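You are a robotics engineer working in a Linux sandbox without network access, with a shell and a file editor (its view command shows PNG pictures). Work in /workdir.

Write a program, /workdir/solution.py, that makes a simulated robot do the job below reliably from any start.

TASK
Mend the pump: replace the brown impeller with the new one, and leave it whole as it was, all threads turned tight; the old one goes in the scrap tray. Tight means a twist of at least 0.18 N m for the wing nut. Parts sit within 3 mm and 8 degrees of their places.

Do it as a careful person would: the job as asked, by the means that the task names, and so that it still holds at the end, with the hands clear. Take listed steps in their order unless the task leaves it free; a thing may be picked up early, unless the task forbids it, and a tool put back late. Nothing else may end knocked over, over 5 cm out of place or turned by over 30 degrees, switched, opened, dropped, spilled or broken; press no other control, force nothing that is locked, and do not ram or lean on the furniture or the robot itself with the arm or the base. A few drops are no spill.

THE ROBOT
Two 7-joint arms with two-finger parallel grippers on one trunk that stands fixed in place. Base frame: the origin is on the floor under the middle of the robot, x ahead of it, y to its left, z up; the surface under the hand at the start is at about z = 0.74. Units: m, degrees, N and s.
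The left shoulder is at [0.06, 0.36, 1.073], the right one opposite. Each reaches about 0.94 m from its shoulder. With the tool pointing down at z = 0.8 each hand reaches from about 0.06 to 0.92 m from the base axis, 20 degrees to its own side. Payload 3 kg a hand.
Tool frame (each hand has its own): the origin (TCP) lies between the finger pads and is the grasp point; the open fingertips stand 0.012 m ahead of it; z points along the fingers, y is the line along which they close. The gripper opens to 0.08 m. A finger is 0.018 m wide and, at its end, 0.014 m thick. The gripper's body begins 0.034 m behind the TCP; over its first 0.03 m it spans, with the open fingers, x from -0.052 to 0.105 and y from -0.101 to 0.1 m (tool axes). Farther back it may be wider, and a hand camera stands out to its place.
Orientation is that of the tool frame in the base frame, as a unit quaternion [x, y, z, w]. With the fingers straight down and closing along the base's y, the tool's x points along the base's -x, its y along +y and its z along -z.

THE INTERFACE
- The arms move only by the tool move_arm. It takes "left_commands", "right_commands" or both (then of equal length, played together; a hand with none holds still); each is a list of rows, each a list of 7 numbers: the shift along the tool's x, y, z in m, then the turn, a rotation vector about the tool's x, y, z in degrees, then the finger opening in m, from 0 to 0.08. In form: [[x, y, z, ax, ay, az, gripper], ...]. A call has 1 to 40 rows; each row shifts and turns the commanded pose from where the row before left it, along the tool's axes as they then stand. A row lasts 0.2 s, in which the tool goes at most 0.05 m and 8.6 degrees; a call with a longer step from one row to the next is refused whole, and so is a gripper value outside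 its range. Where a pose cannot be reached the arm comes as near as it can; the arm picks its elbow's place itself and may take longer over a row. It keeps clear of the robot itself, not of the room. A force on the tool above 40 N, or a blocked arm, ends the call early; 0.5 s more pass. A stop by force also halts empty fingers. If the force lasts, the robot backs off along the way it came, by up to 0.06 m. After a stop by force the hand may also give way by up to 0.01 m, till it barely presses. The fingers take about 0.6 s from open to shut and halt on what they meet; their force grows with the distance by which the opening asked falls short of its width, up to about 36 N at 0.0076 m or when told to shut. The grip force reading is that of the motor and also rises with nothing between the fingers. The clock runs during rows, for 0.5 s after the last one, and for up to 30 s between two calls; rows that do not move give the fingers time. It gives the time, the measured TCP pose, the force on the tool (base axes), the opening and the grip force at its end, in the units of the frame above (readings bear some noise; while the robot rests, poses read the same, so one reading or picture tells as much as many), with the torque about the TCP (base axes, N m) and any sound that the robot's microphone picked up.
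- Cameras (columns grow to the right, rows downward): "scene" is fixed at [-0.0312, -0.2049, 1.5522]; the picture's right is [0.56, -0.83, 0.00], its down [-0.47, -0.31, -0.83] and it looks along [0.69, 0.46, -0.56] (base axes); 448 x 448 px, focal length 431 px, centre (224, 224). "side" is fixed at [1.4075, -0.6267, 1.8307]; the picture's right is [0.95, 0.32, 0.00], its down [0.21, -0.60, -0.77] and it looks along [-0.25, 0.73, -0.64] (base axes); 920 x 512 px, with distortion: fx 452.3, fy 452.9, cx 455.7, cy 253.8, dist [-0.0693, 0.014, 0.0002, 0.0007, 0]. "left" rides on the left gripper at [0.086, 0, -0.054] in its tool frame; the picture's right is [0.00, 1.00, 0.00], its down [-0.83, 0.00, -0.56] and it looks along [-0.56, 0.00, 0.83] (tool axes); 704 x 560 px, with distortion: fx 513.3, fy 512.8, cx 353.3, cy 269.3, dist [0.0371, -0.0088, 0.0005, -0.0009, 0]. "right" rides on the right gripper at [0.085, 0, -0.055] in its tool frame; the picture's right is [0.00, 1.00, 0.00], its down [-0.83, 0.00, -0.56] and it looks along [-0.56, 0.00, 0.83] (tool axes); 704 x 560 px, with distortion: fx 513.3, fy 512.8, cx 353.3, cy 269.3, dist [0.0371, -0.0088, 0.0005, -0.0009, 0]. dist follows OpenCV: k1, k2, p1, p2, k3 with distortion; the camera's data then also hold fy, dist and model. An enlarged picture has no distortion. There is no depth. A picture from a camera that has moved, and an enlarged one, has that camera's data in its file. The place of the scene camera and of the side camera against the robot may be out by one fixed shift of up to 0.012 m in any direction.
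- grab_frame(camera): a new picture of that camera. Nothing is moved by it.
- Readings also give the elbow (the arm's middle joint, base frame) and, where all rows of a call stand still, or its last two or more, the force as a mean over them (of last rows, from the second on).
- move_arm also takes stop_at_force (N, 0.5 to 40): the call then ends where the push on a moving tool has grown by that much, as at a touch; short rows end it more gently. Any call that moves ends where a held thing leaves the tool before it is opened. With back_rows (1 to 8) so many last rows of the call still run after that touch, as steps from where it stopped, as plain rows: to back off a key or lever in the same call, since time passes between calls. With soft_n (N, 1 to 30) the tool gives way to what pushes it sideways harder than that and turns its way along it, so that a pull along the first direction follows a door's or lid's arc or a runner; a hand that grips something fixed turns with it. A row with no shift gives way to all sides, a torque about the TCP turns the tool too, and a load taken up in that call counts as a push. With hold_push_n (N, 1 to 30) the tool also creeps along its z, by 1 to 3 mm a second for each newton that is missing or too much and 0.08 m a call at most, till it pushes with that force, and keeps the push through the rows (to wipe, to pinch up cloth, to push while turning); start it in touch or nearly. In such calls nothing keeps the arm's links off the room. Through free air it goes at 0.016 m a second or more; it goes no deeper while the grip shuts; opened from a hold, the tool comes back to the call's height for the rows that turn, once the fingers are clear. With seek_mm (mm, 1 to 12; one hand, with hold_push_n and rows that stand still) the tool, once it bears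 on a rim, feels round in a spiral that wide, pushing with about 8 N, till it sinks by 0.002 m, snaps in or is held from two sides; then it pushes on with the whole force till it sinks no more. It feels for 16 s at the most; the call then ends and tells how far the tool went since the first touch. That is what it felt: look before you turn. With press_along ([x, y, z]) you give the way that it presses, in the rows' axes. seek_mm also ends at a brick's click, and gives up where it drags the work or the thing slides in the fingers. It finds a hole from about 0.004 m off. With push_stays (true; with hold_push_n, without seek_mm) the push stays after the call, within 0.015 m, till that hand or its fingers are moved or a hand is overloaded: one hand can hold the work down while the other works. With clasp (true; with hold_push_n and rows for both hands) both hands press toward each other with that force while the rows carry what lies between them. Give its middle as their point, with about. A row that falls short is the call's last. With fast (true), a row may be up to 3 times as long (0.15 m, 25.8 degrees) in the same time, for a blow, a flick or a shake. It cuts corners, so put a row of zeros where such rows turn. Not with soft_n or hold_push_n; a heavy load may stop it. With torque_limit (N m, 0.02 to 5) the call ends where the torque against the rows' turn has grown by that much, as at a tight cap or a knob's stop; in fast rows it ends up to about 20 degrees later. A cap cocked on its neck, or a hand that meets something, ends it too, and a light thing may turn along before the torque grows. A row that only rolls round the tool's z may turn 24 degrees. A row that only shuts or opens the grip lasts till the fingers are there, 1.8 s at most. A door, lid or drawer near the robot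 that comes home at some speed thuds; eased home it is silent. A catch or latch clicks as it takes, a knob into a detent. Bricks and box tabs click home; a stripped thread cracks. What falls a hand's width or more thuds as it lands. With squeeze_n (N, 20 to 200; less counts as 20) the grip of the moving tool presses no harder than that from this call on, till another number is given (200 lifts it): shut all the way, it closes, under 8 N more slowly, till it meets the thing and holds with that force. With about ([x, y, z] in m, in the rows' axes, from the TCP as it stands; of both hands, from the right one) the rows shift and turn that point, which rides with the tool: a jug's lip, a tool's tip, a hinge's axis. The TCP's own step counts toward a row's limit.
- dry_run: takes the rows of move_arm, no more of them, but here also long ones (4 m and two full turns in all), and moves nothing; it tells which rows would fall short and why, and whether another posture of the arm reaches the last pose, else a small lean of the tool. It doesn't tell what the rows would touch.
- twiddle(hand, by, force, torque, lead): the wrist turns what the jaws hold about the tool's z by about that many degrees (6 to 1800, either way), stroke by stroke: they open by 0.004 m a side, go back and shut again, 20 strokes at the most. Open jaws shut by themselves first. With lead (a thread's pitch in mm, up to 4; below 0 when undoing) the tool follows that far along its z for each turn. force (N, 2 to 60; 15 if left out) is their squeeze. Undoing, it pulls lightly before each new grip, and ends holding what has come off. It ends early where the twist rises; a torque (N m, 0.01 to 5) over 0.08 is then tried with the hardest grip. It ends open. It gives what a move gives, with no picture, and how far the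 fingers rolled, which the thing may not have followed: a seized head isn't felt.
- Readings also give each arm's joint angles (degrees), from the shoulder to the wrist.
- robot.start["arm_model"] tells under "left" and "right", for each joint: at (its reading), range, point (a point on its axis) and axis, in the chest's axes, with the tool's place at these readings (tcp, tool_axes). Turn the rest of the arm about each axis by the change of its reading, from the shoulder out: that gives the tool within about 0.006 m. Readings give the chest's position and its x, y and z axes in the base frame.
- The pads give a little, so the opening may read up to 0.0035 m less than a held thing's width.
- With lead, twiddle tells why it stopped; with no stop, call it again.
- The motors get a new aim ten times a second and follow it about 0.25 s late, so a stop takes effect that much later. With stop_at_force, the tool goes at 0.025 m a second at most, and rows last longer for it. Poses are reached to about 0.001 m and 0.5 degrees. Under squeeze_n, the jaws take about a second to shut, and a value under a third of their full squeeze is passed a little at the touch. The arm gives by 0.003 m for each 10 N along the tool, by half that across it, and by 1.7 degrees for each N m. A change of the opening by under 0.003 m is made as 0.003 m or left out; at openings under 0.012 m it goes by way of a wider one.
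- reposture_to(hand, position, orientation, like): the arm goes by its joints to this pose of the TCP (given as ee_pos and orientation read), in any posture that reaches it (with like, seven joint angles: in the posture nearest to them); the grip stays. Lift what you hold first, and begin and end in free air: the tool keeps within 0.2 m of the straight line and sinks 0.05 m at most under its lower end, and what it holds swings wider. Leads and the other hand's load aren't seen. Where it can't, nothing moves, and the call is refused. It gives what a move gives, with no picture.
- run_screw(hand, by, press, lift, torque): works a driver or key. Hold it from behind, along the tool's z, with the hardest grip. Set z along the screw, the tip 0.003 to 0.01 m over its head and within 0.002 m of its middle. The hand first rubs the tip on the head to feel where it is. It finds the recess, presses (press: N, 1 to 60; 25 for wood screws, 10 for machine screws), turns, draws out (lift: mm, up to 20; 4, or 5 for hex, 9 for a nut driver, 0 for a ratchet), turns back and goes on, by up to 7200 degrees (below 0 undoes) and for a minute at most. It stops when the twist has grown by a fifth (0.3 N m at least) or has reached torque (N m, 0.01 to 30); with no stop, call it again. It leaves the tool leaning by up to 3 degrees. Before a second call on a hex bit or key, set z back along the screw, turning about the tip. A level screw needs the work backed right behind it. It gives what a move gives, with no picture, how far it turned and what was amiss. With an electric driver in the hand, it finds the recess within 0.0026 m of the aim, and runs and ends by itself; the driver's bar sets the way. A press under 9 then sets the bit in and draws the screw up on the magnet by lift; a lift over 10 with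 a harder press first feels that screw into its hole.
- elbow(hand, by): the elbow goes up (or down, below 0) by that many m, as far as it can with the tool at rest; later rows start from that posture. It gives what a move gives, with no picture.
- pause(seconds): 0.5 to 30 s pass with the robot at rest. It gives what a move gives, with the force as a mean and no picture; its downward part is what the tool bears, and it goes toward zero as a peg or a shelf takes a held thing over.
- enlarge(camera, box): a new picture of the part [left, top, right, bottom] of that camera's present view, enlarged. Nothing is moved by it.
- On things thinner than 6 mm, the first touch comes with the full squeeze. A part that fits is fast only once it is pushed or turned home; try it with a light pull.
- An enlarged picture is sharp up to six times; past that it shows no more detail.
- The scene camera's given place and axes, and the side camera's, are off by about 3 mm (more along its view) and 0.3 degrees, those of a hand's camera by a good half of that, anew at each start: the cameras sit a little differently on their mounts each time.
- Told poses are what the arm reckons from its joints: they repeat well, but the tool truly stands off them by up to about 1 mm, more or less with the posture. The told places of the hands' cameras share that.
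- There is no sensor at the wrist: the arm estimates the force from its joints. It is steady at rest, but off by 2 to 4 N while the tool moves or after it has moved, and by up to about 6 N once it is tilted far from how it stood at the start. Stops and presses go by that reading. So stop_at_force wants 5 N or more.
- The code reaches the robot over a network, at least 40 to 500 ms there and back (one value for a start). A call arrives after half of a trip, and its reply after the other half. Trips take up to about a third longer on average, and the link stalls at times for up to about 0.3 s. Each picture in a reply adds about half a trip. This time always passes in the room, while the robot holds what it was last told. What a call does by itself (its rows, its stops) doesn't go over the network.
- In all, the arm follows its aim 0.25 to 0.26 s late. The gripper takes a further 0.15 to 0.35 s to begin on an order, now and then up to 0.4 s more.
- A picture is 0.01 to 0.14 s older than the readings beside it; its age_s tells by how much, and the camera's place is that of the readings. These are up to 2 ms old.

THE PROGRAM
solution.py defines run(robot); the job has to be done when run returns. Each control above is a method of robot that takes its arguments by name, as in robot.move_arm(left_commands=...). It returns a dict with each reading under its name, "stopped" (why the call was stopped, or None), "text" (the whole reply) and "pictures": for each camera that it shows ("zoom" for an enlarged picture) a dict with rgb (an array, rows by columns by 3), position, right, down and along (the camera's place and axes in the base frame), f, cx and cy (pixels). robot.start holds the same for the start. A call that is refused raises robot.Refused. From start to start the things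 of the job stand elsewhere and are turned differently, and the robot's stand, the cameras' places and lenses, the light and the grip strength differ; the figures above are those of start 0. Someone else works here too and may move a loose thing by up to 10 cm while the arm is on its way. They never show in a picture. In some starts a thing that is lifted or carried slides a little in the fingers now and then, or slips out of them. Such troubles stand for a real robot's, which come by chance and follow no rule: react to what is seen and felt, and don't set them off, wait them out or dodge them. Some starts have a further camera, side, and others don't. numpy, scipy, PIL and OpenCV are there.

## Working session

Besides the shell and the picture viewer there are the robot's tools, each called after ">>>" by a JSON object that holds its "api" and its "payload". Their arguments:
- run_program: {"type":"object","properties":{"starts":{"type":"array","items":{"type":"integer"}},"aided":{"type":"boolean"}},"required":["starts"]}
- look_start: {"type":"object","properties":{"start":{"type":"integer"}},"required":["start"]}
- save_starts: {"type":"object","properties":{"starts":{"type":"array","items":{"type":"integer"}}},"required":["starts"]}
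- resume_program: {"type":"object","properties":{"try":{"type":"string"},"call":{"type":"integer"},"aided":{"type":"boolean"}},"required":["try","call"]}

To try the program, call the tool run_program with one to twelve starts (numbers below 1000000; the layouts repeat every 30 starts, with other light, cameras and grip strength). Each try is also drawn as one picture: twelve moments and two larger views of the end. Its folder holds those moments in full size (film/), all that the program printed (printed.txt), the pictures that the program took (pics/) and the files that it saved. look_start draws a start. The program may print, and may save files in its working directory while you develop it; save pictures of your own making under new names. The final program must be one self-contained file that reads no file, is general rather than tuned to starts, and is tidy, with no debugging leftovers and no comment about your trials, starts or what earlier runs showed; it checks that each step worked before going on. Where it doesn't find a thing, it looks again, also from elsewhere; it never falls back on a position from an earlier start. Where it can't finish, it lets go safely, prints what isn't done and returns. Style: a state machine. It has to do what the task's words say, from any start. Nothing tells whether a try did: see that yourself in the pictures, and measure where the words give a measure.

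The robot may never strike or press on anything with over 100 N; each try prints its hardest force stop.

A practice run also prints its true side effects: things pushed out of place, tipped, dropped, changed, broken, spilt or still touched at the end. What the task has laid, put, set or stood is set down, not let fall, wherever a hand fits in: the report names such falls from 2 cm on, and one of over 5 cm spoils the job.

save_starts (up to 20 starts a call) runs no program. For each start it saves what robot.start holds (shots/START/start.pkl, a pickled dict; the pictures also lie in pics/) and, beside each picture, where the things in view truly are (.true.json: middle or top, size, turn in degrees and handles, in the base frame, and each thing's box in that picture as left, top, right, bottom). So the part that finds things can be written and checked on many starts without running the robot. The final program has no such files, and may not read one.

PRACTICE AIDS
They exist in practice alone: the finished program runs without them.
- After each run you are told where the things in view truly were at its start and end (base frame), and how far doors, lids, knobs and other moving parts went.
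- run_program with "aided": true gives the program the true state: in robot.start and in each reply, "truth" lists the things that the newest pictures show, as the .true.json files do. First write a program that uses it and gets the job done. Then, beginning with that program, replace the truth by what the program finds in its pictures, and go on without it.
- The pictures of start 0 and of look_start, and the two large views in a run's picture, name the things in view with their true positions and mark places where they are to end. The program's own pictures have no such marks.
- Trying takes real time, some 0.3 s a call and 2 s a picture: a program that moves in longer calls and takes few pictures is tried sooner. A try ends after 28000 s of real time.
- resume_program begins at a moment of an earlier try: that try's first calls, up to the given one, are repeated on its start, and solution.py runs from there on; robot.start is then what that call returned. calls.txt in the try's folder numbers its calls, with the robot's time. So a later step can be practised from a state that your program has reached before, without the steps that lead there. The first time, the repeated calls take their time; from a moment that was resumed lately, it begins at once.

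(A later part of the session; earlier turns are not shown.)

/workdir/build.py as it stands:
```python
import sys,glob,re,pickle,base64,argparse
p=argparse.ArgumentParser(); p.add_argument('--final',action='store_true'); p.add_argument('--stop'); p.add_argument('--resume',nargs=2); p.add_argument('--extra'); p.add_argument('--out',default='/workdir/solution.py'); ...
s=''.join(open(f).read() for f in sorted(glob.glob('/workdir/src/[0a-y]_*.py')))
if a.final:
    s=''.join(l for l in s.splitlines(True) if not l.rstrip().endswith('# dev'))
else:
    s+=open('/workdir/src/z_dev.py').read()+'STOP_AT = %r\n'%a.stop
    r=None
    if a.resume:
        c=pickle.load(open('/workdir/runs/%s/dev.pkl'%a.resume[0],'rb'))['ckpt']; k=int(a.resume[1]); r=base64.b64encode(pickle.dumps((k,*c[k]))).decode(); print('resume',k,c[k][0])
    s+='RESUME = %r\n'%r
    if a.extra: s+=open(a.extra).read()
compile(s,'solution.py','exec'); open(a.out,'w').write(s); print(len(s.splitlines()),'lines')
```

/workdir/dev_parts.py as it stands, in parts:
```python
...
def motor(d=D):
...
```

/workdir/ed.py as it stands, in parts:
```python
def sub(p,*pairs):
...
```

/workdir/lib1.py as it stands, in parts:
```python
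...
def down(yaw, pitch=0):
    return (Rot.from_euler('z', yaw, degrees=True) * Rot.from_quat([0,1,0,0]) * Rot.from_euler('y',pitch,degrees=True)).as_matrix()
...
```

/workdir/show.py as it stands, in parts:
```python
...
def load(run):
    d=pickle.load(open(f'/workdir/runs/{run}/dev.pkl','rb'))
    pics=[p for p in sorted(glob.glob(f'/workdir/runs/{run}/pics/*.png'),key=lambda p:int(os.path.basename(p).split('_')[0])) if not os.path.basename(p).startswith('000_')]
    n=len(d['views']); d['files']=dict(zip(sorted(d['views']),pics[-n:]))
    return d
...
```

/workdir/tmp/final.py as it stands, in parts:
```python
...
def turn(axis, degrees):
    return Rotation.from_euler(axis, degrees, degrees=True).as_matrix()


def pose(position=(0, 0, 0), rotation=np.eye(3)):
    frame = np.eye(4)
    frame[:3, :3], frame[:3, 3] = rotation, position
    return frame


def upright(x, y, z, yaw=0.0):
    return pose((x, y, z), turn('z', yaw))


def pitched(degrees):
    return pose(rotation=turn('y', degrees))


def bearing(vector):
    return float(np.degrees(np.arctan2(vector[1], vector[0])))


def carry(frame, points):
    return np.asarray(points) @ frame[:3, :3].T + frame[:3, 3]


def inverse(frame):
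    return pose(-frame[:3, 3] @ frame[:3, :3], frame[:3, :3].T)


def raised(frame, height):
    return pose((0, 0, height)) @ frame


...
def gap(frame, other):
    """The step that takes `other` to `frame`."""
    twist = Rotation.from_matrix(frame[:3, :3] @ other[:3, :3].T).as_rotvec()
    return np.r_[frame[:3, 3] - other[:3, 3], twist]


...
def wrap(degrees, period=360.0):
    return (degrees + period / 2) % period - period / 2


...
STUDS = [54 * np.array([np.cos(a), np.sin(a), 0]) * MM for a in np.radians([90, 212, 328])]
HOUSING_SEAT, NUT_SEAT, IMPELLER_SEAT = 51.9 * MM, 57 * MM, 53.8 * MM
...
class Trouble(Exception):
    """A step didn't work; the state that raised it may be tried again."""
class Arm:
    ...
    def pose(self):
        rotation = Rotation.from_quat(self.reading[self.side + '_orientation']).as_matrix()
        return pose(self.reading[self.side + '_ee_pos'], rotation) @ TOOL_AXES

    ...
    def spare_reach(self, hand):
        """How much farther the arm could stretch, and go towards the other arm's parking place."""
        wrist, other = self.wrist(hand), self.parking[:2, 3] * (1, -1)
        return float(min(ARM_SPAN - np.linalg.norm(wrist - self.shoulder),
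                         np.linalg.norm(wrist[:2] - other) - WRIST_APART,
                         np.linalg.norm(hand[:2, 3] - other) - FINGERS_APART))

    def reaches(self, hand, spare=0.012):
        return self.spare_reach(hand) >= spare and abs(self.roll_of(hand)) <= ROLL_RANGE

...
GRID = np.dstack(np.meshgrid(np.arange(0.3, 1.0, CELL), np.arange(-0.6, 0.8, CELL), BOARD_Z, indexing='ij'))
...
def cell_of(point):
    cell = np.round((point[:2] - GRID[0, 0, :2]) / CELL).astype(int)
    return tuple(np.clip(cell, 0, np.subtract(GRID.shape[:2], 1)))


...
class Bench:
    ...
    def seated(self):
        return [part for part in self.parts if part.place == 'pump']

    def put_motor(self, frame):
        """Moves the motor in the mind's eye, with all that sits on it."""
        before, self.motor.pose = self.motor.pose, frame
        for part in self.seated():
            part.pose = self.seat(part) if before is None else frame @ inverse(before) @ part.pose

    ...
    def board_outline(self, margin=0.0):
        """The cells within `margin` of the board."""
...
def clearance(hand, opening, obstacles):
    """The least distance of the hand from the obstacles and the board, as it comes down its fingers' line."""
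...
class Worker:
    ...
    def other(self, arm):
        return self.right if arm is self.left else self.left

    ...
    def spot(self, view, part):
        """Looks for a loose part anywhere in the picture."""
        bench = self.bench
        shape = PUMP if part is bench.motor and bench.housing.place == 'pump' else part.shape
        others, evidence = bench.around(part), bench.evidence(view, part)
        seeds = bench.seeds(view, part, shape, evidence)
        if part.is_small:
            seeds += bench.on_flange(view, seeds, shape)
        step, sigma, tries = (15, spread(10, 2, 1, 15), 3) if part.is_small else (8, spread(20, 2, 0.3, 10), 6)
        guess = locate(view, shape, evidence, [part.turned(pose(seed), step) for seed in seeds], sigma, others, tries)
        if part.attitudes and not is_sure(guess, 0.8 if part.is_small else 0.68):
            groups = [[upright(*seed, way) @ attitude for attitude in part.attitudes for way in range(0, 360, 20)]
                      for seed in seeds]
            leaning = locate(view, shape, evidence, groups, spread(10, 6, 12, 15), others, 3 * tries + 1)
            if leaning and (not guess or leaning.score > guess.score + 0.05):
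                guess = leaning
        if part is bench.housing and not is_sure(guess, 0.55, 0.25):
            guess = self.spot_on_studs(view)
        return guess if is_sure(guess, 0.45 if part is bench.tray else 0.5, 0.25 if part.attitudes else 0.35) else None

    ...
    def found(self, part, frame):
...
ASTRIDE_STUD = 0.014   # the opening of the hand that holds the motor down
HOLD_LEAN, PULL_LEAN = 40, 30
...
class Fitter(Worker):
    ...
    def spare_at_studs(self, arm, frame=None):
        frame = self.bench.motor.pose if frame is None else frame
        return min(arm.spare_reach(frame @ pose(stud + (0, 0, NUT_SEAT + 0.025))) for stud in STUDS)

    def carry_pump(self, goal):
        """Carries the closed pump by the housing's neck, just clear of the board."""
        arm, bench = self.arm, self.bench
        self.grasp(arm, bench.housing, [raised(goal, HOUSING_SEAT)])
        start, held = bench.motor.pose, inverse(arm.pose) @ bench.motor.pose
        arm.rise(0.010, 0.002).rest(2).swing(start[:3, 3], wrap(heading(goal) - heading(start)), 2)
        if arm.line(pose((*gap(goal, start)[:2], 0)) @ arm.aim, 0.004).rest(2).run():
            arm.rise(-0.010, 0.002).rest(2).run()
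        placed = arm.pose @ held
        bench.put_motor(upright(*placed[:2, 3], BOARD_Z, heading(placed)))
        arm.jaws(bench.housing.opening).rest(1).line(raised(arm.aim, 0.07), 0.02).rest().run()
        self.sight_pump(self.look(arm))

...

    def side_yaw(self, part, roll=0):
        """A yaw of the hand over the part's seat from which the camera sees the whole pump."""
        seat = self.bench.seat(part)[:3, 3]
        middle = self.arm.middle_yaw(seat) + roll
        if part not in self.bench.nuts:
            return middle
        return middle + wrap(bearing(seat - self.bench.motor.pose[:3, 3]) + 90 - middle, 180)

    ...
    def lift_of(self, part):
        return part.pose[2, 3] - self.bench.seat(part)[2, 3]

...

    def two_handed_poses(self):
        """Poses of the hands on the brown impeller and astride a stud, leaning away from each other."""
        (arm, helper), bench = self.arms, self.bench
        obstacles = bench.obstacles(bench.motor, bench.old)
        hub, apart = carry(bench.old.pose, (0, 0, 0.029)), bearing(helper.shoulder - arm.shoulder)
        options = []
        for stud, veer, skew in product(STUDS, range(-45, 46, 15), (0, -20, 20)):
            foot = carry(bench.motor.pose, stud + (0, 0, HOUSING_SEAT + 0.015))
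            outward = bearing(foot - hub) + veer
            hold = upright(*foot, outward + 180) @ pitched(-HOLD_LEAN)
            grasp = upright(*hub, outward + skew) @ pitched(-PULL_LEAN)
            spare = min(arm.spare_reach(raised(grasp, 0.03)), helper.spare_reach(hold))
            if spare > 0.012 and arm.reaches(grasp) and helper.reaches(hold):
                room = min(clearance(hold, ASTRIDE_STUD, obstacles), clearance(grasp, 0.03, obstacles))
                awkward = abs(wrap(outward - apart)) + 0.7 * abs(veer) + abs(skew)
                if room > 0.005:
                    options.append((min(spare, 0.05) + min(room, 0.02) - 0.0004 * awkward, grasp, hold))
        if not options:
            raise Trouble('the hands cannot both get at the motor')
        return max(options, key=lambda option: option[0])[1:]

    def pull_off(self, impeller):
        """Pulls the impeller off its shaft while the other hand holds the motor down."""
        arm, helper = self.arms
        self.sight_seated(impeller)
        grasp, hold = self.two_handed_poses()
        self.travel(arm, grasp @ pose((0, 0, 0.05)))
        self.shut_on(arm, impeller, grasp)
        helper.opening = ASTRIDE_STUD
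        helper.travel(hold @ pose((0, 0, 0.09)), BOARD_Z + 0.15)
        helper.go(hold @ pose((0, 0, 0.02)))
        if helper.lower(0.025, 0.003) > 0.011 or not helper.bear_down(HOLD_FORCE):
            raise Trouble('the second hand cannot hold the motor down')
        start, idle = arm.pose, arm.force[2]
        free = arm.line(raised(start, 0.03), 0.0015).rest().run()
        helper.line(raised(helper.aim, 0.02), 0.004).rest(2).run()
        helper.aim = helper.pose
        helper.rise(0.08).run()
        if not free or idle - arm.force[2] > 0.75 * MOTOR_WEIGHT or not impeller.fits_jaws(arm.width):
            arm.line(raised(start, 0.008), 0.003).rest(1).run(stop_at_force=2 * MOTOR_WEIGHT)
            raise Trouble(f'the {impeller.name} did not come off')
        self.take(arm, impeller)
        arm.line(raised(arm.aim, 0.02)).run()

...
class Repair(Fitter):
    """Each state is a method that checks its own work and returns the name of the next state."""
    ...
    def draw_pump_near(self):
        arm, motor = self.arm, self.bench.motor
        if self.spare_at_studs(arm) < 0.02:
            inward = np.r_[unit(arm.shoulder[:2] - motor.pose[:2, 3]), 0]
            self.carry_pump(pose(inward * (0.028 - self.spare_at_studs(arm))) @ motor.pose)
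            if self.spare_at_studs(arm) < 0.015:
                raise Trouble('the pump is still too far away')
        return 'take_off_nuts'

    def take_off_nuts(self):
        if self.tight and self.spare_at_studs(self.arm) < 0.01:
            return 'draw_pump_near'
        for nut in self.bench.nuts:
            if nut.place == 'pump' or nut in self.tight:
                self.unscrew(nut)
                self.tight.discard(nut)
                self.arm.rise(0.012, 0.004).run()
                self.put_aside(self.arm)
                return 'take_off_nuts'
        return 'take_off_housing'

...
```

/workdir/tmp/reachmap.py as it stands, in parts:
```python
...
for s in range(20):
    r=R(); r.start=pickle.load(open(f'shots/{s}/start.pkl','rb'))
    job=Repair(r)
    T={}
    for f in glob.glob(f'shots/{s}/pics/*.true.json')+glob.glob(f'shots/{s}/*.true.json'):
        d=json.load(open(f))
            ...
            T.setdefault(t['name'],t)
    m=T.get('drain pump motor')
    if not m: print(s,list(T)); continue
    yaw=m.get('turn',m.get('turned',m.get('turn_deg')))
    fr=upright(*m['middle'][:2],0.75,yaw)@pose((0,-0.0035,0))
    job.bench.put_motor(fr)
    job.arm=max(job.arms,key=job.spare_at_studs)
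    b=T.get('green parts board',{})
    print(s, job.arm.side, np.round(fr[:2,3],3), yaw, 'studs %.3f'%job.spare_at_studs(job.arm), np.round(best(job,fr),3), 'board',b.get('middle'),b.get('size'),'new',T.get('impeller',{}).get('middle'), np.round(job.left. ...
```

```bash
cd /workdir && sed -i "s/m\['middle'\]/m['centre']/; s/yaw=m.get.*/yaw=m['yaw']/; s/b.get('middle')/b.get('centre')/; s/{}).get('middle')/{}).get('centre')/; s/pose((0,-0.0035,0))/pose((0,-0.004,0))/" tmp/reachmap.py && python3 tmp/reachmap.py; grep -n "^STUDS\|^NUT_SEAT\|^HOUSING_SEAT\|^MOTOR" -A3 src/b_parts.py | head -60
```

```text
0 left [0.563 0.161] -121.0 studs 0.212 [ 0.186  0.297  0.186 45.    20.   ] board [0.575, 0.159, 0.745] [0.78, 0.3, 0.01] new [0.572, 0.008, 0.762] [0.06  0.36  1.073]
1 left [0.75  0.203] -103.0 studs 0.045 [ 0.064  0.069  0.064  0.    20.   ] board [0.689, 0.111, 0.745] [0.78, 0.3, 0.01] new [0.734, -0.048, 0.762] [0.06  0.36  1.073]
2 left [0.799 0.129] -87.0 studs -0.019 [ 0.041  0.041  0.054  0.    20.   ] board [0.739, 0.146, 0.745] [0.78, 0.3, 0.01] new [0.633, 0.01, 0.762] [0.06  0.36  1.073]
3 right [0.656 0.017] -128.0 studs 0.066 [  0.163   0.176   0.163   0.    -20.   ] board [0.681, 0.018, 0.745] [0.78, 0.3, 0.01] new [0.681, -0.143, 0.762] [0.06  0.36  1.073]
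4 left [0.524 0.313] -69.0 studs 0.291 [ 0.079  0.399  0.079 30.    20.   ] board [0.588, 0.221, 0.745] [0.78, 0.3, 0.01] new [0.429, 0.065, 0.757] [0.06  0.36  1.073]
5 left [0.741 0.287] -105.0 studs 0.068 [1.7e-02 7.6e-02 1.7e-02 0.0e+00 2.0e+01] board [0.739, 0.239, 0.745] [0.78, 0.3, 0.01] new [0.619, 0.08, 0.762] [0.06  0.36  1.073]
6 left [0.714 0.108] -72.0 studs 0.062 [  0.119   0.119   0.127 -15.     20.   ] board [0.744, 0.089, 0.745] [0.78, 0.3, 0.01] new [0.614, -0.097, 0.762] [0.06  0.36  1.073]
7 left [0.618 0.191] -93.0 studs 0.171 [  0.167   0.191   0.167 -15.     20.   ] board [0.687, 0.089, 0.745] [0.78, 0.3, 0.01] new [0.715, -0.088, 0.762] [0.06  0.36  1.073]
8 left [0.787 0.145] -115.0 studs -0.006 [ 0.058  0.058  0.061 30.    20.   ] board [0.75, 0.076, 0.745] [0.78, 0.3, 0.01] new [0.738, -0.113, 0.762] [0.06  0.36  1.073]
9 left [0.65  0.189] -81.0 studs 0.143 [  0.141   0.153   0.141 -30.     20.   ] board [0.675, 0.092, 0.745] [0.78, 0.3, 0.01] new [0.619, -0.098, 0.762] [0.06  0.36  1.073]
10 left [0.722 0.208] -109.0 studs 0.073 [ 0.082  0.087  0.082  0.    20.   ] board [0.731, 0.148, 0.745] [0.78, 0.3, 0.01] new [0.721, 0.006, 0.762] [0.06  0.36  1.073]
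11 left [0.618 0.144] -143.0 studs 0.162 [ 0.187  0.202  0.187 45.    20.   ] board [0.639, 0.052, 0.745] [0.78, 0.3, 0.01] new [0.617, -0.101, 0.762] [0.06  0.36  1.073]
12 left [0.661 0.133] -106.0 studs 0.110 [ 0.17   0.17   0.172 15.    20.   ] board [0.703, 0.165, 0.745] [0.78, 0.3, 0.01] new [0.552, -0.022, 0.762] [0.06  0.36  1.073]
13 left [0.789 0.077] -68.0 studs -0.016 [ 0.051  0.07   0.051  0.    20.   ] board [0.743, 0.2, 0.745] [0.78, 0.3, 0.01] new [0.752, 0.318, 0.762] [0.06  0.36  1.073]
14 left [0.754 0.235] -94.0 studs 0.048 [  0.04    0.056   0.04  -15.     20.   ] board [0.683, 0.246, 0.745] [0.78, 0.3, 0.01] new [0.583, 0.023, 0.762] [0.06  0.36  1.073]
15 right [ 0.747 -0.089] -94.0 studs 0.019 [  0.1     0.109   0.1   -15.    -20.   ] board [0.697, 0.037, 0.745] [0.78, 0.3, 0.01] new [0.533, -0.093, 0.759] [0.06  0.36  1.073]
16 left [0.708 0.335] -79.0 studs 0.105 [ 2.0e-03  9.9e-02  2.0e-03 -3.0e+01  2.0e+01] board [0.725, 0.234, 0.745] [0.78, 0.3, 0.01] new [0.713, 0.045, 0.762] [0.06  0.36  1.073]
17 left [0.746 0.189] -112.0 studs 0.046 [ 0.075  0.083  0.075 15.    20.   ] board [0.745, 0.09, 0.745] [0.78, 0.3, 0.01] new [0.74, -0.108, 0.762] [0.06  0.36  1.073]
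18 left [0.709 0.242] -117.0 studs 0.095 [ 0.069  0.114  0.069 15.    20.   ] board [0.692, 0.136, 0.745] [0.78, 0.3, 0.01] new [0.693, 0.023, 0.762] [0.06  0.36  1.073]
19 left [0.731 0.262] -84.0 studs 0.076 [  0.037   0.098   0.037 -15.     20.   ] board [0.748, 0.168, 0.745] [0.78, 0.3, 0.01] new [0.687, -0.03, 0.762] [0.06  0.36  1.073]
7:STUDS = [54 * np.array([np.cos(a), np.sin(a), 0]) * MM for a in np.radians([90, 212, 328])]
8:HOUSING_SEAT, NUT_SEAT, IMPELLER_SEAT = 51.9 * MM, 57 * MM, 53.8 * MM
9-STUD_TOP = 69 * MM
10-THREAD_LENGTH, THREAD_PITCH = 6 * MM, 1 * MM
11-
--
77:MOTOR, HOUSING, NUT = motor_shape(), housing_shape(), nut_shape()
78-IMPELLER, TRAY, FINGER = impeller_shape(), tray_shape(), finger_shape()
79-PUMP = motor_shape().join(HOUSING, pose((0, 0, HOUSING_SEAT)))
80-STUD, MOTOR_BODY = Shape(0.8).lathe(STUD_PROFILE, count=20), add_motor_body(Shape(2.5))
```

```bash
cd /workdir && sed -n 1,80p src/b_parts.py; grep -n "" runs/042_start14/log.txt | awk -F'#' '{split($2,a," "); if (a[1]>=295 && a[1]<=325) print}' | cut -c1-220
```

```text
# ---------------------------------------------------------------- the parts of the pump
# The motor's frame has its origin on the shaft's axis at the foot of the base plate, and its y
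# towards the single stud. Every other part has its origin in the middle of its underside.

STUDS = [54 * np.array([np.cos(a), np.sin(a), 0]) * MM for a in np.radians([90, 212, 328])]
HOUSING_SEAT, NUT_SEAT, IMPELLER_SEAT = 51.9 * MM, 57 * MM, 53.8 * MM
STUD_TOP = 69 * MM
THREAD_LENGTH, THREAD_PITCH = 6 * MM, 1 * MM


def add_flange(shape, low, high):
    half = [(22.25, 24.4), (12.9, 60.2), (9.2, 62.8)]
    ear = np.array(half + [(-x, y) for x, y in half[::-1]])
    ears = [ear @ turn('z', angle)[:2, :2].T for angle in (0, 122, 238)]
    shape.prism(np.vstack(ears), low, high, opaque=False)
    for piece in ears + [np.vstack([ear[[0, -1]] for ear in ears])]:
        shape.prism(piece, low, high, edges=False)


STUD_PROFILE = [(3, 51.85), (3, 67.5), (2.03, 69)]


def add_motor_body(shape, **kinds):
    return shape.prism(box(-32, 32, -30, 30), 5, 45, **kinds).prism(box(-50, 50, -18, 18), 5, 38, **kinds)


def motor_shape():
    shape = add_motor_body(Shape(2.5).prism(box(-74.9, 74.9, -54.8, 54.8), 0, 5), edges=False)
    add_flange(shape, 45.1, 51.85)
    for stud in STUDS:
        shape.lathe(STUD_PROFILE, pose(stud), count=20)
    shape.mark(circle(24.4, 51.85, 48)).mark(circle(27.6, 51.85, 48)).lathe([(7, 51.85), (7, 53.4)])
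    return shape.loft([np.c_[box(-r, r, -r, r), [z] * 4] for r, z in ((3, 53.4), (3, 67.3), (2, 68.8))])


def housing_shape():
    shape = Shape(2.5)
    add_flange(shape, 0, 5.1)
    shape.lathe([(28.05, 5.1), (28.05, 30.25), (14, 38.25), (14, 55.7), (15.18, 56.15), (14, 61.35)], count=48)
    shape.mark(circle(10.77, 61.35))
    for stud in STUDS:
        shape.mark(circle(3.6, 5.1, 16), pose(stud))
    outlet = pose(np.array([8, 0, 18.25]) * MM, turn('x', 90))
    return shape.lathe([(10.05, 25), (10.05, 51.5), (11.3, 52), (10, 57.1)], outlet).mark(circle(6.8, 57.1), outlet)


def nut_shape():
    shape = Shape(0.8).lathe([(7, 0), (5.8, 10)]).mark(circle(3.33, 10))
    wing = [(5, 2), (9.56, 3.55), (11.13, 4.75), (14.68, 17.25), (14.55, 18.65), (13.53, 19.95),
            (11.55, 20.55), (9.74, 20.4), (8.47, 19.4), (4.6, 9.65)]
    for side in (0, 180):
        shape.prism(wing, -1.45, 1.45, pose(rotation=turn('z', side) @ turn('x', 90)))
    return shape


def impeller_shape():
    shape = Shape(1.2).lathe([(8, 0), (8, 25)])
    for side in (0, 90):
        shape.prism(box(-20.95, 20.95, -1.49, 1.49), 0.15, 12.85, upright(0, 0, 0, side))
    return shape


def tray_shape():
    angles = np.radians(np.arange(0, 91, 22.5))
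    corner = 45 + 10 * np.c_[np.cos(angles), np.sin(angles)]
    outline = np.vstack([corner @ turn('z', side)[:2, :2].T for side in (0, 90, 180, 270)])
    return Shape(4).prism(outline, 2, 21)


def finger_shape():
    shape = Shape(3).prism(box(-9, 9, 0, 14.5), -7.5, 7.5).prism(box(-5, 5, 0, 14), 7, 12)
    return shape.loft([np.c_[box(-12, 12, 22, 44), [-34] * 4], np.c_[box(-10, 10, 8, 17), [-6.5] * 4]])


MOTOR, HOUSING, NUT = motor_shape(), housing_shape(), nut_shape()
IMPELLER, TRAY, FINGER = impeller_shape(), tray_shape(), finger_shape()
PUMP = motor_shape().join(HOUSING, pose((0, 0, HOUSING_SEAT)))
STUD, MOTOR_BODY = Shape(0.8).lathe(STUD_PROFILE, count=20), add_motor_body(Shape(2.5))
165:  664 #296 refit scrap tray (727.5 -43.6 749.4) y1.3 t0.3 s0.80 o0.98 n88 v73
166:  664 #297 load brown impeller (-15.6 -0.7 -24.6) y32.0 t31.9 s0.89 o0.00 n127 v74
167:  664 #297   grip moved [-0.58 -0.7   0.83] [0.2 2.1 0.3]
168:  668 #299 tray share 0.93
169:  674 #301 set down brown impeller short -0.1 [ 0.  -0.5  1.7] 0.0149 (727.5 -43.6 754.0) y-44.1 t0.0
170:  679 #304 refit scrap tray (727.4 -43.7 749.4) y1.2 t0.5 s0.81 o0.98 n94 v76
171:  679 #304 refit brown impeller (727.2 -43.9 753.6) y-44.2 t0.2 s0.79 o0.97 n142 v76
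172:  679 #304 ===== fit_new_impeller
173:  683 #306 refit new impeller (582.1 23.5 750.2) y37.6 t0.2 s0.92 o0.88 n167 v77
174:  686 #308 refit new impeller (582.0 23.6 750.6) y37.6 t0.2 s0.88 o0.89 n324 v78
175:  686 #308 refit new impeller (581.9 23.1 750.1) y37.6 t0.3 s0.92 o0.90 n170 v78
176:  693 #312 settle [-0.4  0.3  0.2] [ 0.1 -0.2 -0. ]
177:  697 #314 grasp new impeller 0.0145 [ 0.3 -0.6  1.6]
178:  699 #316 load new impeller (0.2 -0.7 -27.8) y135.1 t0.3 s0.86 o0.00 n96 v79
179:  699 #316   grip moved [ 0.32 -0.65 -0.28] [ 0.1 -0.   0.2]
180:  704 #318 pump (749.8 236.6 748.8) y-92.5 t0.3 s0.27 o0.00 n138 v80
181:  704 #318 spot motor (748.2 238.7 750.3) y-91.0 t0.2 s0.85 o0.57 n409 v80
182:  704 #318 pump (748.2 238.7 750.3) y-91.0 t0.2 s0.85 o0.00 n409 v80
183:  707 #321 load new impeller (0.2 -0.7 -27.8) y135.1 t0.4 s0.88 o0.00 n98 v82
184:  707 #321   grip moved [-0.02 -0.01 -0.03] [-0.1  0.2 -0. ]
185:  707 #321 pump (748.6 238.4 750.3) y-91.0 t0.1 s0.82 o0.00 n344 v82
186:  714 #324 settle [-0.2 -0.2 -0.3] [-0.3 -0.2 -0.1]
187:  716 #325 probe new impeller sunk 2.8 [-0.7 -0.3  0. ]
```

```bash
cd /workdir && sed -n 420,700p src/f_see.py; cat ed.py; cat sm.sh
```

```text
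        arm.jaws(opening).rest(1).line(raised(arm.aim, 0.045), 0.02).run()

    # -- parts that have fallen over or lie in a tight spot

    def righting(self, part, frame, obstacles):
        """Poses of the working hand in which it takes the lying part and stands it up, or None."""
        arm, way, ground = self.arm, bearing(frame[:3, 2]), part.shape.bottom(frame)
        on_edge = part.shape is NUT and abs(frame[2, 0]) > 0.5
        if lean(frame) < LYING or on_edge or abs(ground - BOARD_Z) > 0.003:
            return None
        point = np.r_[carry(frame, (0, 0, part.side_height))[:2], BOARD_Z]
        for yaw, first, second in RIGHTINGS:
            take, stand = (on_tiptoe(point, way + yaw, pitch) for pitch in (first, second))
            stand = raised(stand, ground - part.shape.bottom(stand @ inverse(take) @ frame))
            if min(room_for(arm, hand, WIDE, obstacles) for hand in (take, stand)) > 0.003:
                return take, stand
        return None

    def pinch(self, arm, part, hand, opening, width):
        """Lowers the fingertips round the part and takes it up, if it is as wide as expected."""
        arm.opening = opening
        self.travel(arm, hand @ pose((0, 0, APPROACH)))
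        above = raised(hand, 0.004) @ pose((0, 0, 0.004))
        if not arm.line(above, 0.01).rest(2).run(stop_at_force=GUARD_FORCE):
            raise Trouble(f'the hand met something beside the {part.name}')
        arm.settle(above)
        on_ground = carry(hand, (0, 0, -TIPS))[2] < part.shape.bottom(part.pose) + 0.0125
        height = arm.touch_down(hand, 0.009 * on_ground, 0.002)
        note('pinch height', round(height * 1000, 1), arm.force, where(hand))  # dev
        if height > 0.006:
            raise Trouble(f'the fingers met something beside the {part.name}')
        arm.rise(-0.5 * MM).rest(1).jaws(0).rest(2).run()
        note('pinch', part.name, arm.width, 'of', width, arm.force); arm.look()  # dev
        if arm.width < max(width - 0.006, 0.002):
            arm.jaws(opening).rest(2).rise(0.05, 0.01).run()
            return False
        part.grip = inverse(arm.pose) @ part.pose
        self.take(arm, part)
        arm.line(raised(arm.aim, 0.006), 0.003).rise(0.03, 0.01).rest(2).run()
        return True

    def release(self, arm, hand):
        """Lowers the pinched part to the board and lets go; a part that leans little drops onto its foot."""
        arm.go(raised(hand, 0.012))
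        arm.touch_down(hand, 0.5 * MM, 0.002)
        frame = arm.pose @ arm.load.grip
        note('release height', round((arm.pose[2, 3] - hand[2, 3]) * 1000, 1), arm.force, arm.width, where(frame)); arm.look()  # dev
        self.let_go(arm, WIDE, frame if lean(frame) > LYING else upright(*frame[:2, 3], BOARD_Z, heading(frame)))

    def rough_grasps(self, part):
        """The arms, poses and widths with which a small part can be pinched where it rests, the best first."""
        points = carry(part.pose, part.shape.points[::2])
        ground = points[:, 2].min()
        obstacles = self.bench.obstacles(part)
        obstacles = obstacles[np.linalg.norm(obstacles - part.middle, axis=1) < 0.33]
        options = []
        lifts = ON_THE_GROUND if lean(part.pose) > LYING else (*ON_THE_GROUND, BY_THE_TOP)
        for (lift, share), yaw, pitch, ahead in product(lifts, range(0, 360, 15), (0, 15, 30, 45, -15, -26),
                                                        np.arange(-9, 10, 3) * MM):
            foot = carry(upright(*part.middle[:2], ground + lift, yaw), (ahead, 0, 0))
            hand = on_tiptoe(foot, yaw, pitch)
            x, y, z = carry(inverse(hand), points).T
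            between = (abs(x) < PAD - 1.5 * MM) & (z > 1.5 * MM - TIPS)
            if between.mean() < share:
                continue
            ends = np.flatnonzero(between)[[y[between].argmin(), y[between].argmax()]]
            width, skew = np.ptp(y[ends]), np.hypot(np.ptp(x[ends]), np.ptp(z[ends]))
            wedge = np.ptp(y) - width
            hand = hand @ pose((0, (y.min() + y.max()) / 2, 0))
            in_the_way = obstacles[obstacles[:, 2] > ground + lift + 1.5 * MM]
            for arm in self.arms:
                room = room_for(arm, hand, np.ptp(y) + 0.007, in_the_way)
                if room > 0.002:
                    merit = min(room, 0.006) - 1.5 * wedge - 0.003 * skew / width - 0.00005 * abs(pitch)
                    options.append((merit - 0.002 * (arm is not self.arm), arm, hand, np.ptp(y) + 0.007))
        return [option[1:] for option in sorted(options, key=lambda option: -option[0])]

    def open_place(self, arm, part, grasp):
        """The pose in which `arm` lays the pinched part where the working hand has room for it, or None."""
        obstacles = self.bench.obstacles(part)
        pivot = pose(-np.r_[part.middle[:2], part.shape.bottom(part.pose)])
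        lying = resting(part.shape, 97, 90) if lean(part.pose) > LYING else np.eye(4)

        def handy(frame):
            return self.righting(part, frame, obstacles) or self.grasp_for(self.arm, part, frame) is not None

        for point in self.places_for(part, self.aside(part))[:300:3]:
            if min(arm.spare_reach(pose(point)), self.arm.spare_reach(pose(point))) > 0.03:
                for way in bearing(point - self.arm.shoulder) + np.array([90, -90, 60, -60, 120, -120]):
                    hand = upright(*point, way - bearing(part.pose[:3, 2])) @ pivot @ grasp
                    if room_for(arm, hand, WIDE, obstacles) > 0.005 and all(
                            handy(upright(*point, way + off) @ lying) for off in (0, -20, 20)):
                        return hand
        return None

    def move_out(self, part):
        """Lays a small part where the working hand has room to take it or to stand it up."""
        for arm, grasp, opening in self.rough_grasps(part)[3 * self.setbacks::5][:12]:
            place = self.open_place(arm, part, grasp)
            if place is not None and self.shift(arm, part, (grasp, place), opening, 0):
                return
        raise Trouble(f'neither hand can get at the {part.name}')

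    def turn_over(self, housing):
        """Takes the fallen housing by an ear and lowers it, to tip onto its flange."""
        obstacles = self.bench.obstacles(housing)
        options = []
        for arm, stud, pitch, flip in product(self.arms, STUDS, range(60, 141, 10), (0, 180)):
            grip = upright(*stud[:2], 2.5 * MM, bearing(stud)) @ pitched(pitch) @ upright(0, 0, 0.004, flip)
            grasp = housing.pose @ grip
            if grasp[2, 3] > BOARD_Z + 0.04 and room_for(arm, grasp, WIDE, obstacles) > 0.004:
                options.append((lean(grasp) + 2 * abs(pitch - 90) + abs(arm.roll_of(grasp)) / 20, arm, stud, grip))
        points = self.places_for(housing, self.aside(housing))[:600:30]
        for _, arm, stud, grip in sorted(options, key=lambda option: option[0])[self.setbacks:]:
            ends = (upright(*point, yaw) @ resting(HOUSING, -tilt, -bearing(stud)) @ grip
                    for tilt, point, yaw in product((30, 42, 54, 80), points, range(0, 360, 30)))
            end = next((end for end in ends if lean(end) < 51 and abs(arm.roll_of(end)) < 110
                        and room_for(arm, end, WIDE, obstacles) > 0.01), None)
            if end is not None and self.shift(arm, housing, (housing.pose @ grip, end), WIDE, 0.022):
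                return
        raise Trouble('neither hand can get at the housing')

    def shift(self, arm, part, hands, opening, width):
        """Pinches the part with the hand in the first pose and releases it in the second. False if out of reach."""
        self.travel(arm, upright(*hands[0][:2, 3], self.safe_height(arm), heading(hands[0])))
        if not all(arm.can_go(hand) for hand in hands):
            return False
        if self.pinch(arm, part, hands[0], opening, width):
            self.travel(arm, raised(hands[1], 0.03))
            self.release(arm, hands[1])
        return True

    def tidy_up(self, part, here=True):
        """Stands a fallen part up, `here` if it can, or moves it to where that and a grasp are possible."""
        guess = self.size_up(part, part.middle)
        if guess is None:
            return self.search(part)
        self.found(part, guess.pose)
        if self.grasp_for(self.arm, part) is not None:
            return
        if not part.is_small:
            return self.turn_over(part)
        poses = self.righting(part, part.pose, self.bench.obstacles(part))
        if not (here and poses and all(self.arm.can_go(hand) for hand in poses)):
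            self.move_out(part)
        elif self.pinch(self.arm, part, poses[0], WIDE, part.side_width):
            self.release(self.arm, poses[1])
def sub(p,*pairs):
    p='/workdir/src/'+p; s=open(p).read()
    for a,b in zip(pairs[::2],pairs[1::2]):
        if isinstance(a,tuple):
            i=s.index(a[0]); j=s.index(a[1],i) if a[1] else len(s); s=s[:i]+b+s[j:]
        else:
            assert s.count(a)==1,(p,a,s.count(a)); s=s.replace(a,b)
    open(p,'w').write(s)
#!/bin/bash
# sm.sh RUNPREFIX : one-line digests
for d in /workdir/runs/$1_start*; do echo "--- $(basename $d)"; awk '/===== calibrate/{p=1} p' $d/log.txt | grep -E "PRINT|SOUND| seek |pump turned|size up|pinch [a-z]+ [a-z0-9]| spot |unwind|above 40|over 40" | tr -s ' ' | cut -c1-110 | head -${2:-12}
awk '/ stroke /{a=b;b=$6} /=====/{if(b!="")printf "[%s %s] ",a,b; a="";b=""} END{print "last twists"}' $d/log.txt
grep -E "on seat" $d/log.txt | tail -1 | tr -s ' '; done
```

```bash
cd /workdir && for d in runs/0[2-4]*; do [ -f $d/log.txt ] && awk -v d=$d '/===== calibrate/{p=1} p&&/ spot /&&!/none/{print d, $0}' $d/log.txt | tr -s ' ' | cut -c1-130 | head -2; done | head -80; grep -l "not where it had been" runs/*/log.txt
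```

```text
runs/020_start0 518 #299 spot new impeller (571.9 8.0 749.8) y70.1 t0.2 s0.87 o0.86 n160 v70
runs/020_start15 661 #306 spot scrap tray (735.7 -214.6 750.6) y89.6 t0.0 s0.41 o0.49 n29 v74
runs/020_start15 664 #308 spot scrap tray (737.6 -178.0 750.1) y-3.6 t0.1 s0.27 o0.30 n14 v75
runs/020_start2 576 #311 spot scrap tray (752.9 -158.5 750.3) y-0.4 t0.2 s0.58 o-0.03 n36 v76
runs/020_start2 588 #315 spot scrap tray (778.9 -138.2 748.7) y90.1 t0.1 s0.73 o0.90 n85 v77
runs/020_start7 512 #293 spot scrap tray (736.2 -219.3 747.3) y91.8 t0.2 s0.67 o0.23 n50 v69
runs/020_start7 523 #297 spot scrap tray (734.4 -198.3 747.6) y1.8 t0.1 s0.72 o0.93 n84 v70
runs/027_start15 712 #321 spot scrap tray (735.3 -251.7 749.3) y89.9 t0.2 s0.85 o0.84 n100 v87
runs/027_start15 770 #353 spot new impeller (535.3 -91.8 747.0) y-179.9 t18.2 s0.83 o0.72 n151 v97
runs/027_start4 944 #551 spot wing nut 2 (689.9 516.4 749.3) y38.6 t0.1 s0.84 o0.70 n120 v132
runs/028_start0 530 #306 spot new impeller (572.0 7.8 749.8) y70.1 t0.3 s0.88 o0.85 n159 v74
runs/028_start0 574 #340 spot housing (673.6 332.3 749.9) y-72.6 t0.0 s0.78 o0.92 n283 v84
runs/028_start1 532 #300 spot brown impeller (600.6 19.8 749.4) y-5.8 t0.2 s0.81 o0.80 n149 v71
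runs/028_start1 540 #306 spot brown impeller (600.7 19.7 749.8) y84.3 t0.2 s0.84 o0.89 n153 v74
runs/028_start2 603 #317 spot scrap tray (780.8 -139.0 749.1) y0.4 t0.2 s0.75 o0.89 n95 v74
runs/028_start2 603 #317 spot brown impeller (767.6 -127.0 751.2) y42.8 t0.2 s0.81 o0.75 n147 v74
runs/028_start5 613 #276 spot housing (639.0 -27.1 748.7) y-78.5 t0.1 s0.70 o0.95 n274 v70
runs/028_start5 800 #361 spot brown impeller (770.2 -57.9 751.0) y56.6 t0.2 s0.71 o0.79 n130 v90
runs/028_start6 676 #396 spot brown impeller (743.8 -35.4 749.6) y22.1 t0.0 s0.74 o0.78 n131 v101
runs/039_start1 650 #375 spot wing nut 1 (579.3 95.4 752.0) y-69.4 t98.3 s0.68 o0.81 n112 v92
runs/039_start1 659 #381 spot wing nut 1 (578.0 97.8 755.4) y-67.9 t96.4 s0.74 o0.74 n133 v95
runs/039_start6 605 #338 spot housing (761.3 281.5 749.9) y-76.4 t0.1 s0.83 o0.89 n275 v83
runs/039_start7 528 #297 spot scrap tray (734.9 -199.1 747.8) y1.8 t0.2 s0.78 o0.91 n100 v70
runs/042_start14 704 #318 spot motor (748.2 238.7 750.3) y-91.0 t0.2 s0.85 o0.57 n409 v80
runs/042_start14 1360 #627 spot wing nut 3 (620.7 191.9 750.0) y58.2 t0.1 s0.87 o0.56 n117 v144
runs/042_start17 589 #310 spot brown impeller (731.1 -54.6 749.9) y0.3 t0.2 s0.78 o0.89 n146 v77
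runs/013_start13/log.txt
runs/013_start2/log.txt
runs/014_start0/log.txt
runs/014_start2/log.txt
runs/020_start7/log.txt
```

```bash
cd /workdir && cp -r src src_bak_1800 && python3 - <<'EOF'
from ed import sub
sub('g_job.py',
('    def carry_pump(self, goal):', '    def carry_pump(self, goal):\n        """Carries'), '',
'''    def carry_pump(self, goal):
        """Carries the closed pump''',
'''    def two_handed_poses(self, frame, lift=0.0):
        """The ways to have one hand on the impeller and one astride a stud, leaning away from each other.

        Each consists of the arms' spare reach, its awkwardness and the two poses.
        """
        arm, helper = self.arms
        hub, apart = carry(frame, (0, 0, IMPELLER_SEAT + lift + 0.029)), bearing(helper.shoulder - arm.shoulder)
        for stud, veer, skew in product(STUDS, range(-45, 46, 15), (0, -20, 20)):
            foot = carry(frame, stud + (0, 0, HOUSING_SEAT + 0.015))
            outward = bearing(foot - hub) + veer
            hold = upright(*foot, outward + 180) @ pitched(-HOLD_LEAN)
            grasp = upright(*hub, outward + skew) @ pitched(-PULL_LEAN)
            if helper.reaches(hold) and arm.reaches(grasp):
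                spare = min(arm.spare_reach(raised(grasp, 0.03)), helper.spare_reach(hold))
                yield spare, abs(wrap(outward - apart)) + 0.7 * abs(veer) + abs(skew), grasp, hold

    def spare_at_pump(self, frame):
        """The least spare reach that the work on the pump leaves the arms, with the pump in this pose."""
        for_two = max((spare for spare, *_ in self.two_handed_poses(frame)), default=0.0)
        return min(for_two, self.spare_at_studs(self.arm, frame))

    def free_places(self, length, ways, *but):
        """The poses, `length` away along the bearings `ways`, in which the pump has room on the board."""
        bench = self.bench
        obstacles, board = bench.obstacles(bench.motor, *bench.seated(), *but), bench.board_outline(-0.06)
        goals = [pose(turn('z', way) @ (length, 0, 0)) @ bench.motor.pose for way in ways]
        return [goal for goal in goals if board[cell_of(goal[:3, 3])]
                and not (abs(carry(inverse(goal), obstacles)[:, :2]) < (0.085, 0.07)).all(1).any()]

    def work_place(self):
        """The nearest pose of the pump in which the hands reach all that they have to."""
        ways = bearing(-self.bench.motor.middle) + np.arange(-80, 81, 20)
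        for length in np.arange(0.01, 0.2, 0.01):
            options = [(self.spare_at_pump(goal), goal) for goal in self.free_places(length, ways)]
            spare, goal = max(options, key=lambda option: option[0], default=(0.0, None))
            if spare > 0.028 - 0.002 * self.setbacks:
                return goal
        raise Trouble('there is no place for the pump within reach of both hands')

    def carry_pump(self, goal):
        """Carries the closed pump''',
('        bench = self.bench\n        obstacles = bench.obstacles(bench.motor, part, *bench.seated())', '    def side_yaw'),
'''        ways = bearing(self.bench.motor.middle - part.middle) + np.array([0, 35, -35, 70, -70])
        for goal in self.free_places(0.05, ways, part):
            if self.spare_at_studs(self.arm, goal) > 0.015:
                return self.carry_pump(goal)

''',
('    def two_handed_poses(self):', '    def pull_off('),
'''    def pulling_poses(self, impeller):
        """The best poses of the hands for pulling the impeller and for holding the motor down."""
        obstacles, options = self.bench.obstacles(self.bench.motor, impeller), []
        for spare, awkward, grasp, hold in self.two_handed_poses(self.bench.motor.pose, self.lift_of(impeller)):
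            room = min(clearance(hold, ASTRIDE_STUD, obstacles), clearance(grasp, 0.03, obstacles))
            if spare > 0.012 and room > 0.005:
                options.append((min(spare, 0.05) + min(room, 0.02) - 0.0004 * awkward, grasp, hold))
        if not options:
            raise Trouble('the hands cannot both get at the motor')
        return max(options, key=lambda option: option[0])[1:]

''',
'grasp, hold = self.two_handed_poses()', 'grasp, hold = self.pulling_poses(impeller)',
('        arm, motor = self.arm, self.bench.motor\n        if self.spare_at_studs(arm) < 0.02:', "        return 'take_off_nuts'\n\n    def take_off_nuts"),
'''        motor = self.bench.motor
        if self.spare_at_pump(motor.pose) < 0.02:
            self.carry_pump(self.work_place())
            if self.spare_at_pump(motor.pose) < 0.015:
                raise Trouble('the pump is still too far away')
''',
'if self.tight and self.spare_at_studs(self.arm) < 0.01:', 'if self.tight and self.spare_at_pump(self.bench.motor.pose) < 0.014:',
)
EOF
sed -n 14,90p src/g_job.py; python3 build.py && python3 build.py --final --out tmp/final.py && python3 tmp/lint.py
cat > tmp/workplace.py <<'EOF'
import sys, pickle, json, glob, time, numpy as np
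src=open('/workdir/solution.py').read()
G={}; exec(compile(src,'sol','exec'),G); globals().update(G)
class R:
    class Refused(Exception): pass
def setup(s, shift=(0,0), dyaw=0):
    r=R(); r.start=pickle.load(open(f'shots/{s}/start.pkl','rb'))
    job=Repair(r); T={}
    for f in glob.glob(f'shots/{s}/pics/*.true.json'):
        for t in json.load(open(f))['things']:
            if 'centre' in t: T.setdefault(t['name'],t)
    m=T['drain pump motor']; b=T['green parts board']; B=job.bench
    B.put_motor(upright(*np.add(m['centre'][:2],shift),0.75,m['yaw']+dyaw)@pose((0,-0.004,0)))
    job.arm=max(job.arms,key=job.spare_at_studs)
    loc=carry(inverse(upright(*b['centre'],b['yaw'])),GRID.reshape(-1,3)).reshape(GRID.shape)
    B.board=(abs(loc[...,0])<0.39)&(abs(loc[...,1])<0.15)
    job.found(B.tray,upright(*T['scrap tray']['centre'][:2],0.75,T['scrap tray']['yaw']))
    job.found(B.new,upright(*T['impeller']['centre'][:2],0.75,0))
    return job
for s,sh,dy in [(s,(0,0),0) for s in range(20)]+[(16,(0.08,0.0),0),(16,(0.08,0.05),-40),(5,(0.06,0.06),20),(15,(0.02,-0.08),0),(19,(0.08,0.05),-30)]:
    job=setup(s,sh,dy); m=job.bench.motor.pose; t=time.time()
    sp=job.spare_at_pump(m)
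    if sp<0.02:
        try:
            g=job.work_place(); print(s,sh,job.arm.side,'spare %.3f'%sp,'->',(gap(g,m)[:2]*1000).round(),'%.3f'%job.spare_at_pump(g),'%.1fs'%(time.time()-t))
        except Trouble as e: print(s,sh,e)
EOF
python3 tmp/workplace.py
```

```text
class Fitter(Worker):
    """Takes the pump's parts off and puts them on."""

    # -- the pump as a whole

    def spare_at_studs(self, arm, frame=None):
        frame = self.bench.motor.pose if frame is None else frame
        return min(arm.spare_reach(frame @ pose(stud + (0, 0, NUT_SEAT + 0.025))) for stud in STUDS)

    def two_handed_poses(self, frame, lift=0.0):
        """The ways to have one hand on the impeller and one astride a stud, leaning away from each other.

        Each consists of the arms' spare reach, its awkwardness and the two poses.
        """
        arm, helper = self.arms
        hub, apart = carry(frame, (0, 0, IMPELLER_SEAT + lift + 0.029)), bearing(helper.shoulder - arm.shoulder)
        for stud, veer, skew in product(STUDS, range(-45, 46, 15), (0, -20, 20)):
            foot = carry(frame, stud + (0, 0, HOUSING_SEAT + 0.015))
            outward = bearing(foot - hub) + veer
            hold = upright(*foot, outward + 180) @ pitched(-HOLD_LEAN)
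            grasp = upright(*hub, outward + skew) @ pitched(-PULL_LEAN)
            if helper.reaches(hold) and arm.reaches(grasp):
                spare = min(arm.spare_reach(raised(grasp, 0.03)), helper.spare_reach(hold))
                yield spare, abs(wrap(outward - apart)) + 0.7 * abs(veer) + abs(skew), grasp, hold

    def spare_at_pump(self, frame):
        """The least spare reach that the work on the pump leaves the arms, with the pump in this pose."""
        for_two = max((spare for spare, *_ in self.two_handed_poses(frame)), default=0.0)
        return min(for_two, self.spare_at_studs(self.arm, frame))

    def free_places(self, length, ways, *but):
        """The poses, `length` away along the bearings `ways`, in which the pump has room on the board."""
        bench = self.bench
        obstacles, board = bench.obstacles(bench.motor, *bench.seated(), *but), bench.board_outline(-0.06)
        goals = [pose(turn('z', way) @ (length, 0, 0)) @ bench.motor.pose for way in ways]
        return [goal for goal in goals if board[cell_of(goal[:3, 3])]
                and not (abs(carry(inverse(goal), obstacles)[:, :2]) < (0.085, 0.07)).all(1).any()]

    def work_place(self):
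        """The nearest pose of the pump in which the hands reach all that they have to."""
        ways = bearing(-self.bench.motor.middle) + np.arange(-80, 81, 20)
        for length in np.arange(0.01, 0.2, 0.01):
            options = [(self.spare_at_pump(goal), goal) for goal in self.free_places(length, ways)]
            spare, goal = max(options, key=lambda option: option[0], default=(0.0, None))
            if spare > 0.028 - 0.002 * self.setbacks:
                return goal
        raise Trouble('there is no place for the pump within reach of both hands')

    def carry_pump(self, goal):
        """Carries the closed pump by the housing's neck, just clear of the board."""
        arm, bench = self.arm, self.bench
        self.grasp(arm, bench.housing, [raised(goal, HOUSING_SEAT)])
        start, held = bench.motor.pose, inverse(arm.pose) @ bench.motor.pose
        arm.rise(0.010, 0.002).rest(2).swing(start[:3, 3], wrap(heading(goal) - heading(start)), 2)
        if arm.line(pose((*gap(goal, start)[:2], 0)) @ arm.aim, 0.004).rest(2).run():
            arm.rise(-0.010, 0.002).rest(2).run()
        placed = arm.pose @ held
        bench.put_motor(upright(*placed[:2, 3], BOARD_Z, heading(placed)))
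        arm.jaws(bench.housing.opening).rest(1).line(raised(arm.aim, 0.07), 0.02).rest().run()
        self.sight_pump(self.look(arm))

    def carry_away_from(self, part):
        """Moves the closed pump off a small part that lies too near it, if there is room."""
        ways = bearing(self.bench.motor.middle - part.middle) + np.array([0, 35, -35, 70, -70])
        for goal in self.free_places(0.05, ways, part):
            if self.spare_at_studs(self.arm, goal) > 0.015:
                return self.carry_pump(goal)

    def side_yaw(self, part, roll=0):
        """A yaw of the hand over the part's seat from which the camera sees the whole pump."""
        seat = self.bench.seat(part)[:3, 3]
        middle = self.arm.middle_yaw(seat) + roll
        if part not in self.bench.nuts:
            return middle
        return middle + wrap(bearing(seat - self.bench.motor.pose[:3, 3]) + 90 - middle, 180)

2386 lines
2284 lines
undefined set()
dev words []
2 (0, 0) left spare -0.019 -> [-49.   9.] 0.031 0.3s
5 (0, 0) left spare 0.017 -> [-15. -13.] 0.037 0.1s
8 (0, 0) left spare -0.006 -> [-39.   7.] 0.034 0.3s
13 (0, 0) left spare -0.016 -> [-48.  12.] 0.034 0.2s
15 (0, 0) right spare 0.019 -> [-10.  -2.] 0.029 0.1s
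16 (0, 0) left spare 0.000 -> [-21. -21.] 0.031 0.2s
16 (0.08, 0.0) left spare 0.000 -> [-66. -61.] 0.034 0.4s
16 (0.08, 0.05) left spare 0.000 -> [-83. -87.] 0.030 0.5s
5 (0.06, 0.06) left spare 0.000 -> [-73. -69.] 0.030 0.5s
19 (0.08, 0.05) left spare 0.000 -> [-68. -59.] 0.036 0.5s
```

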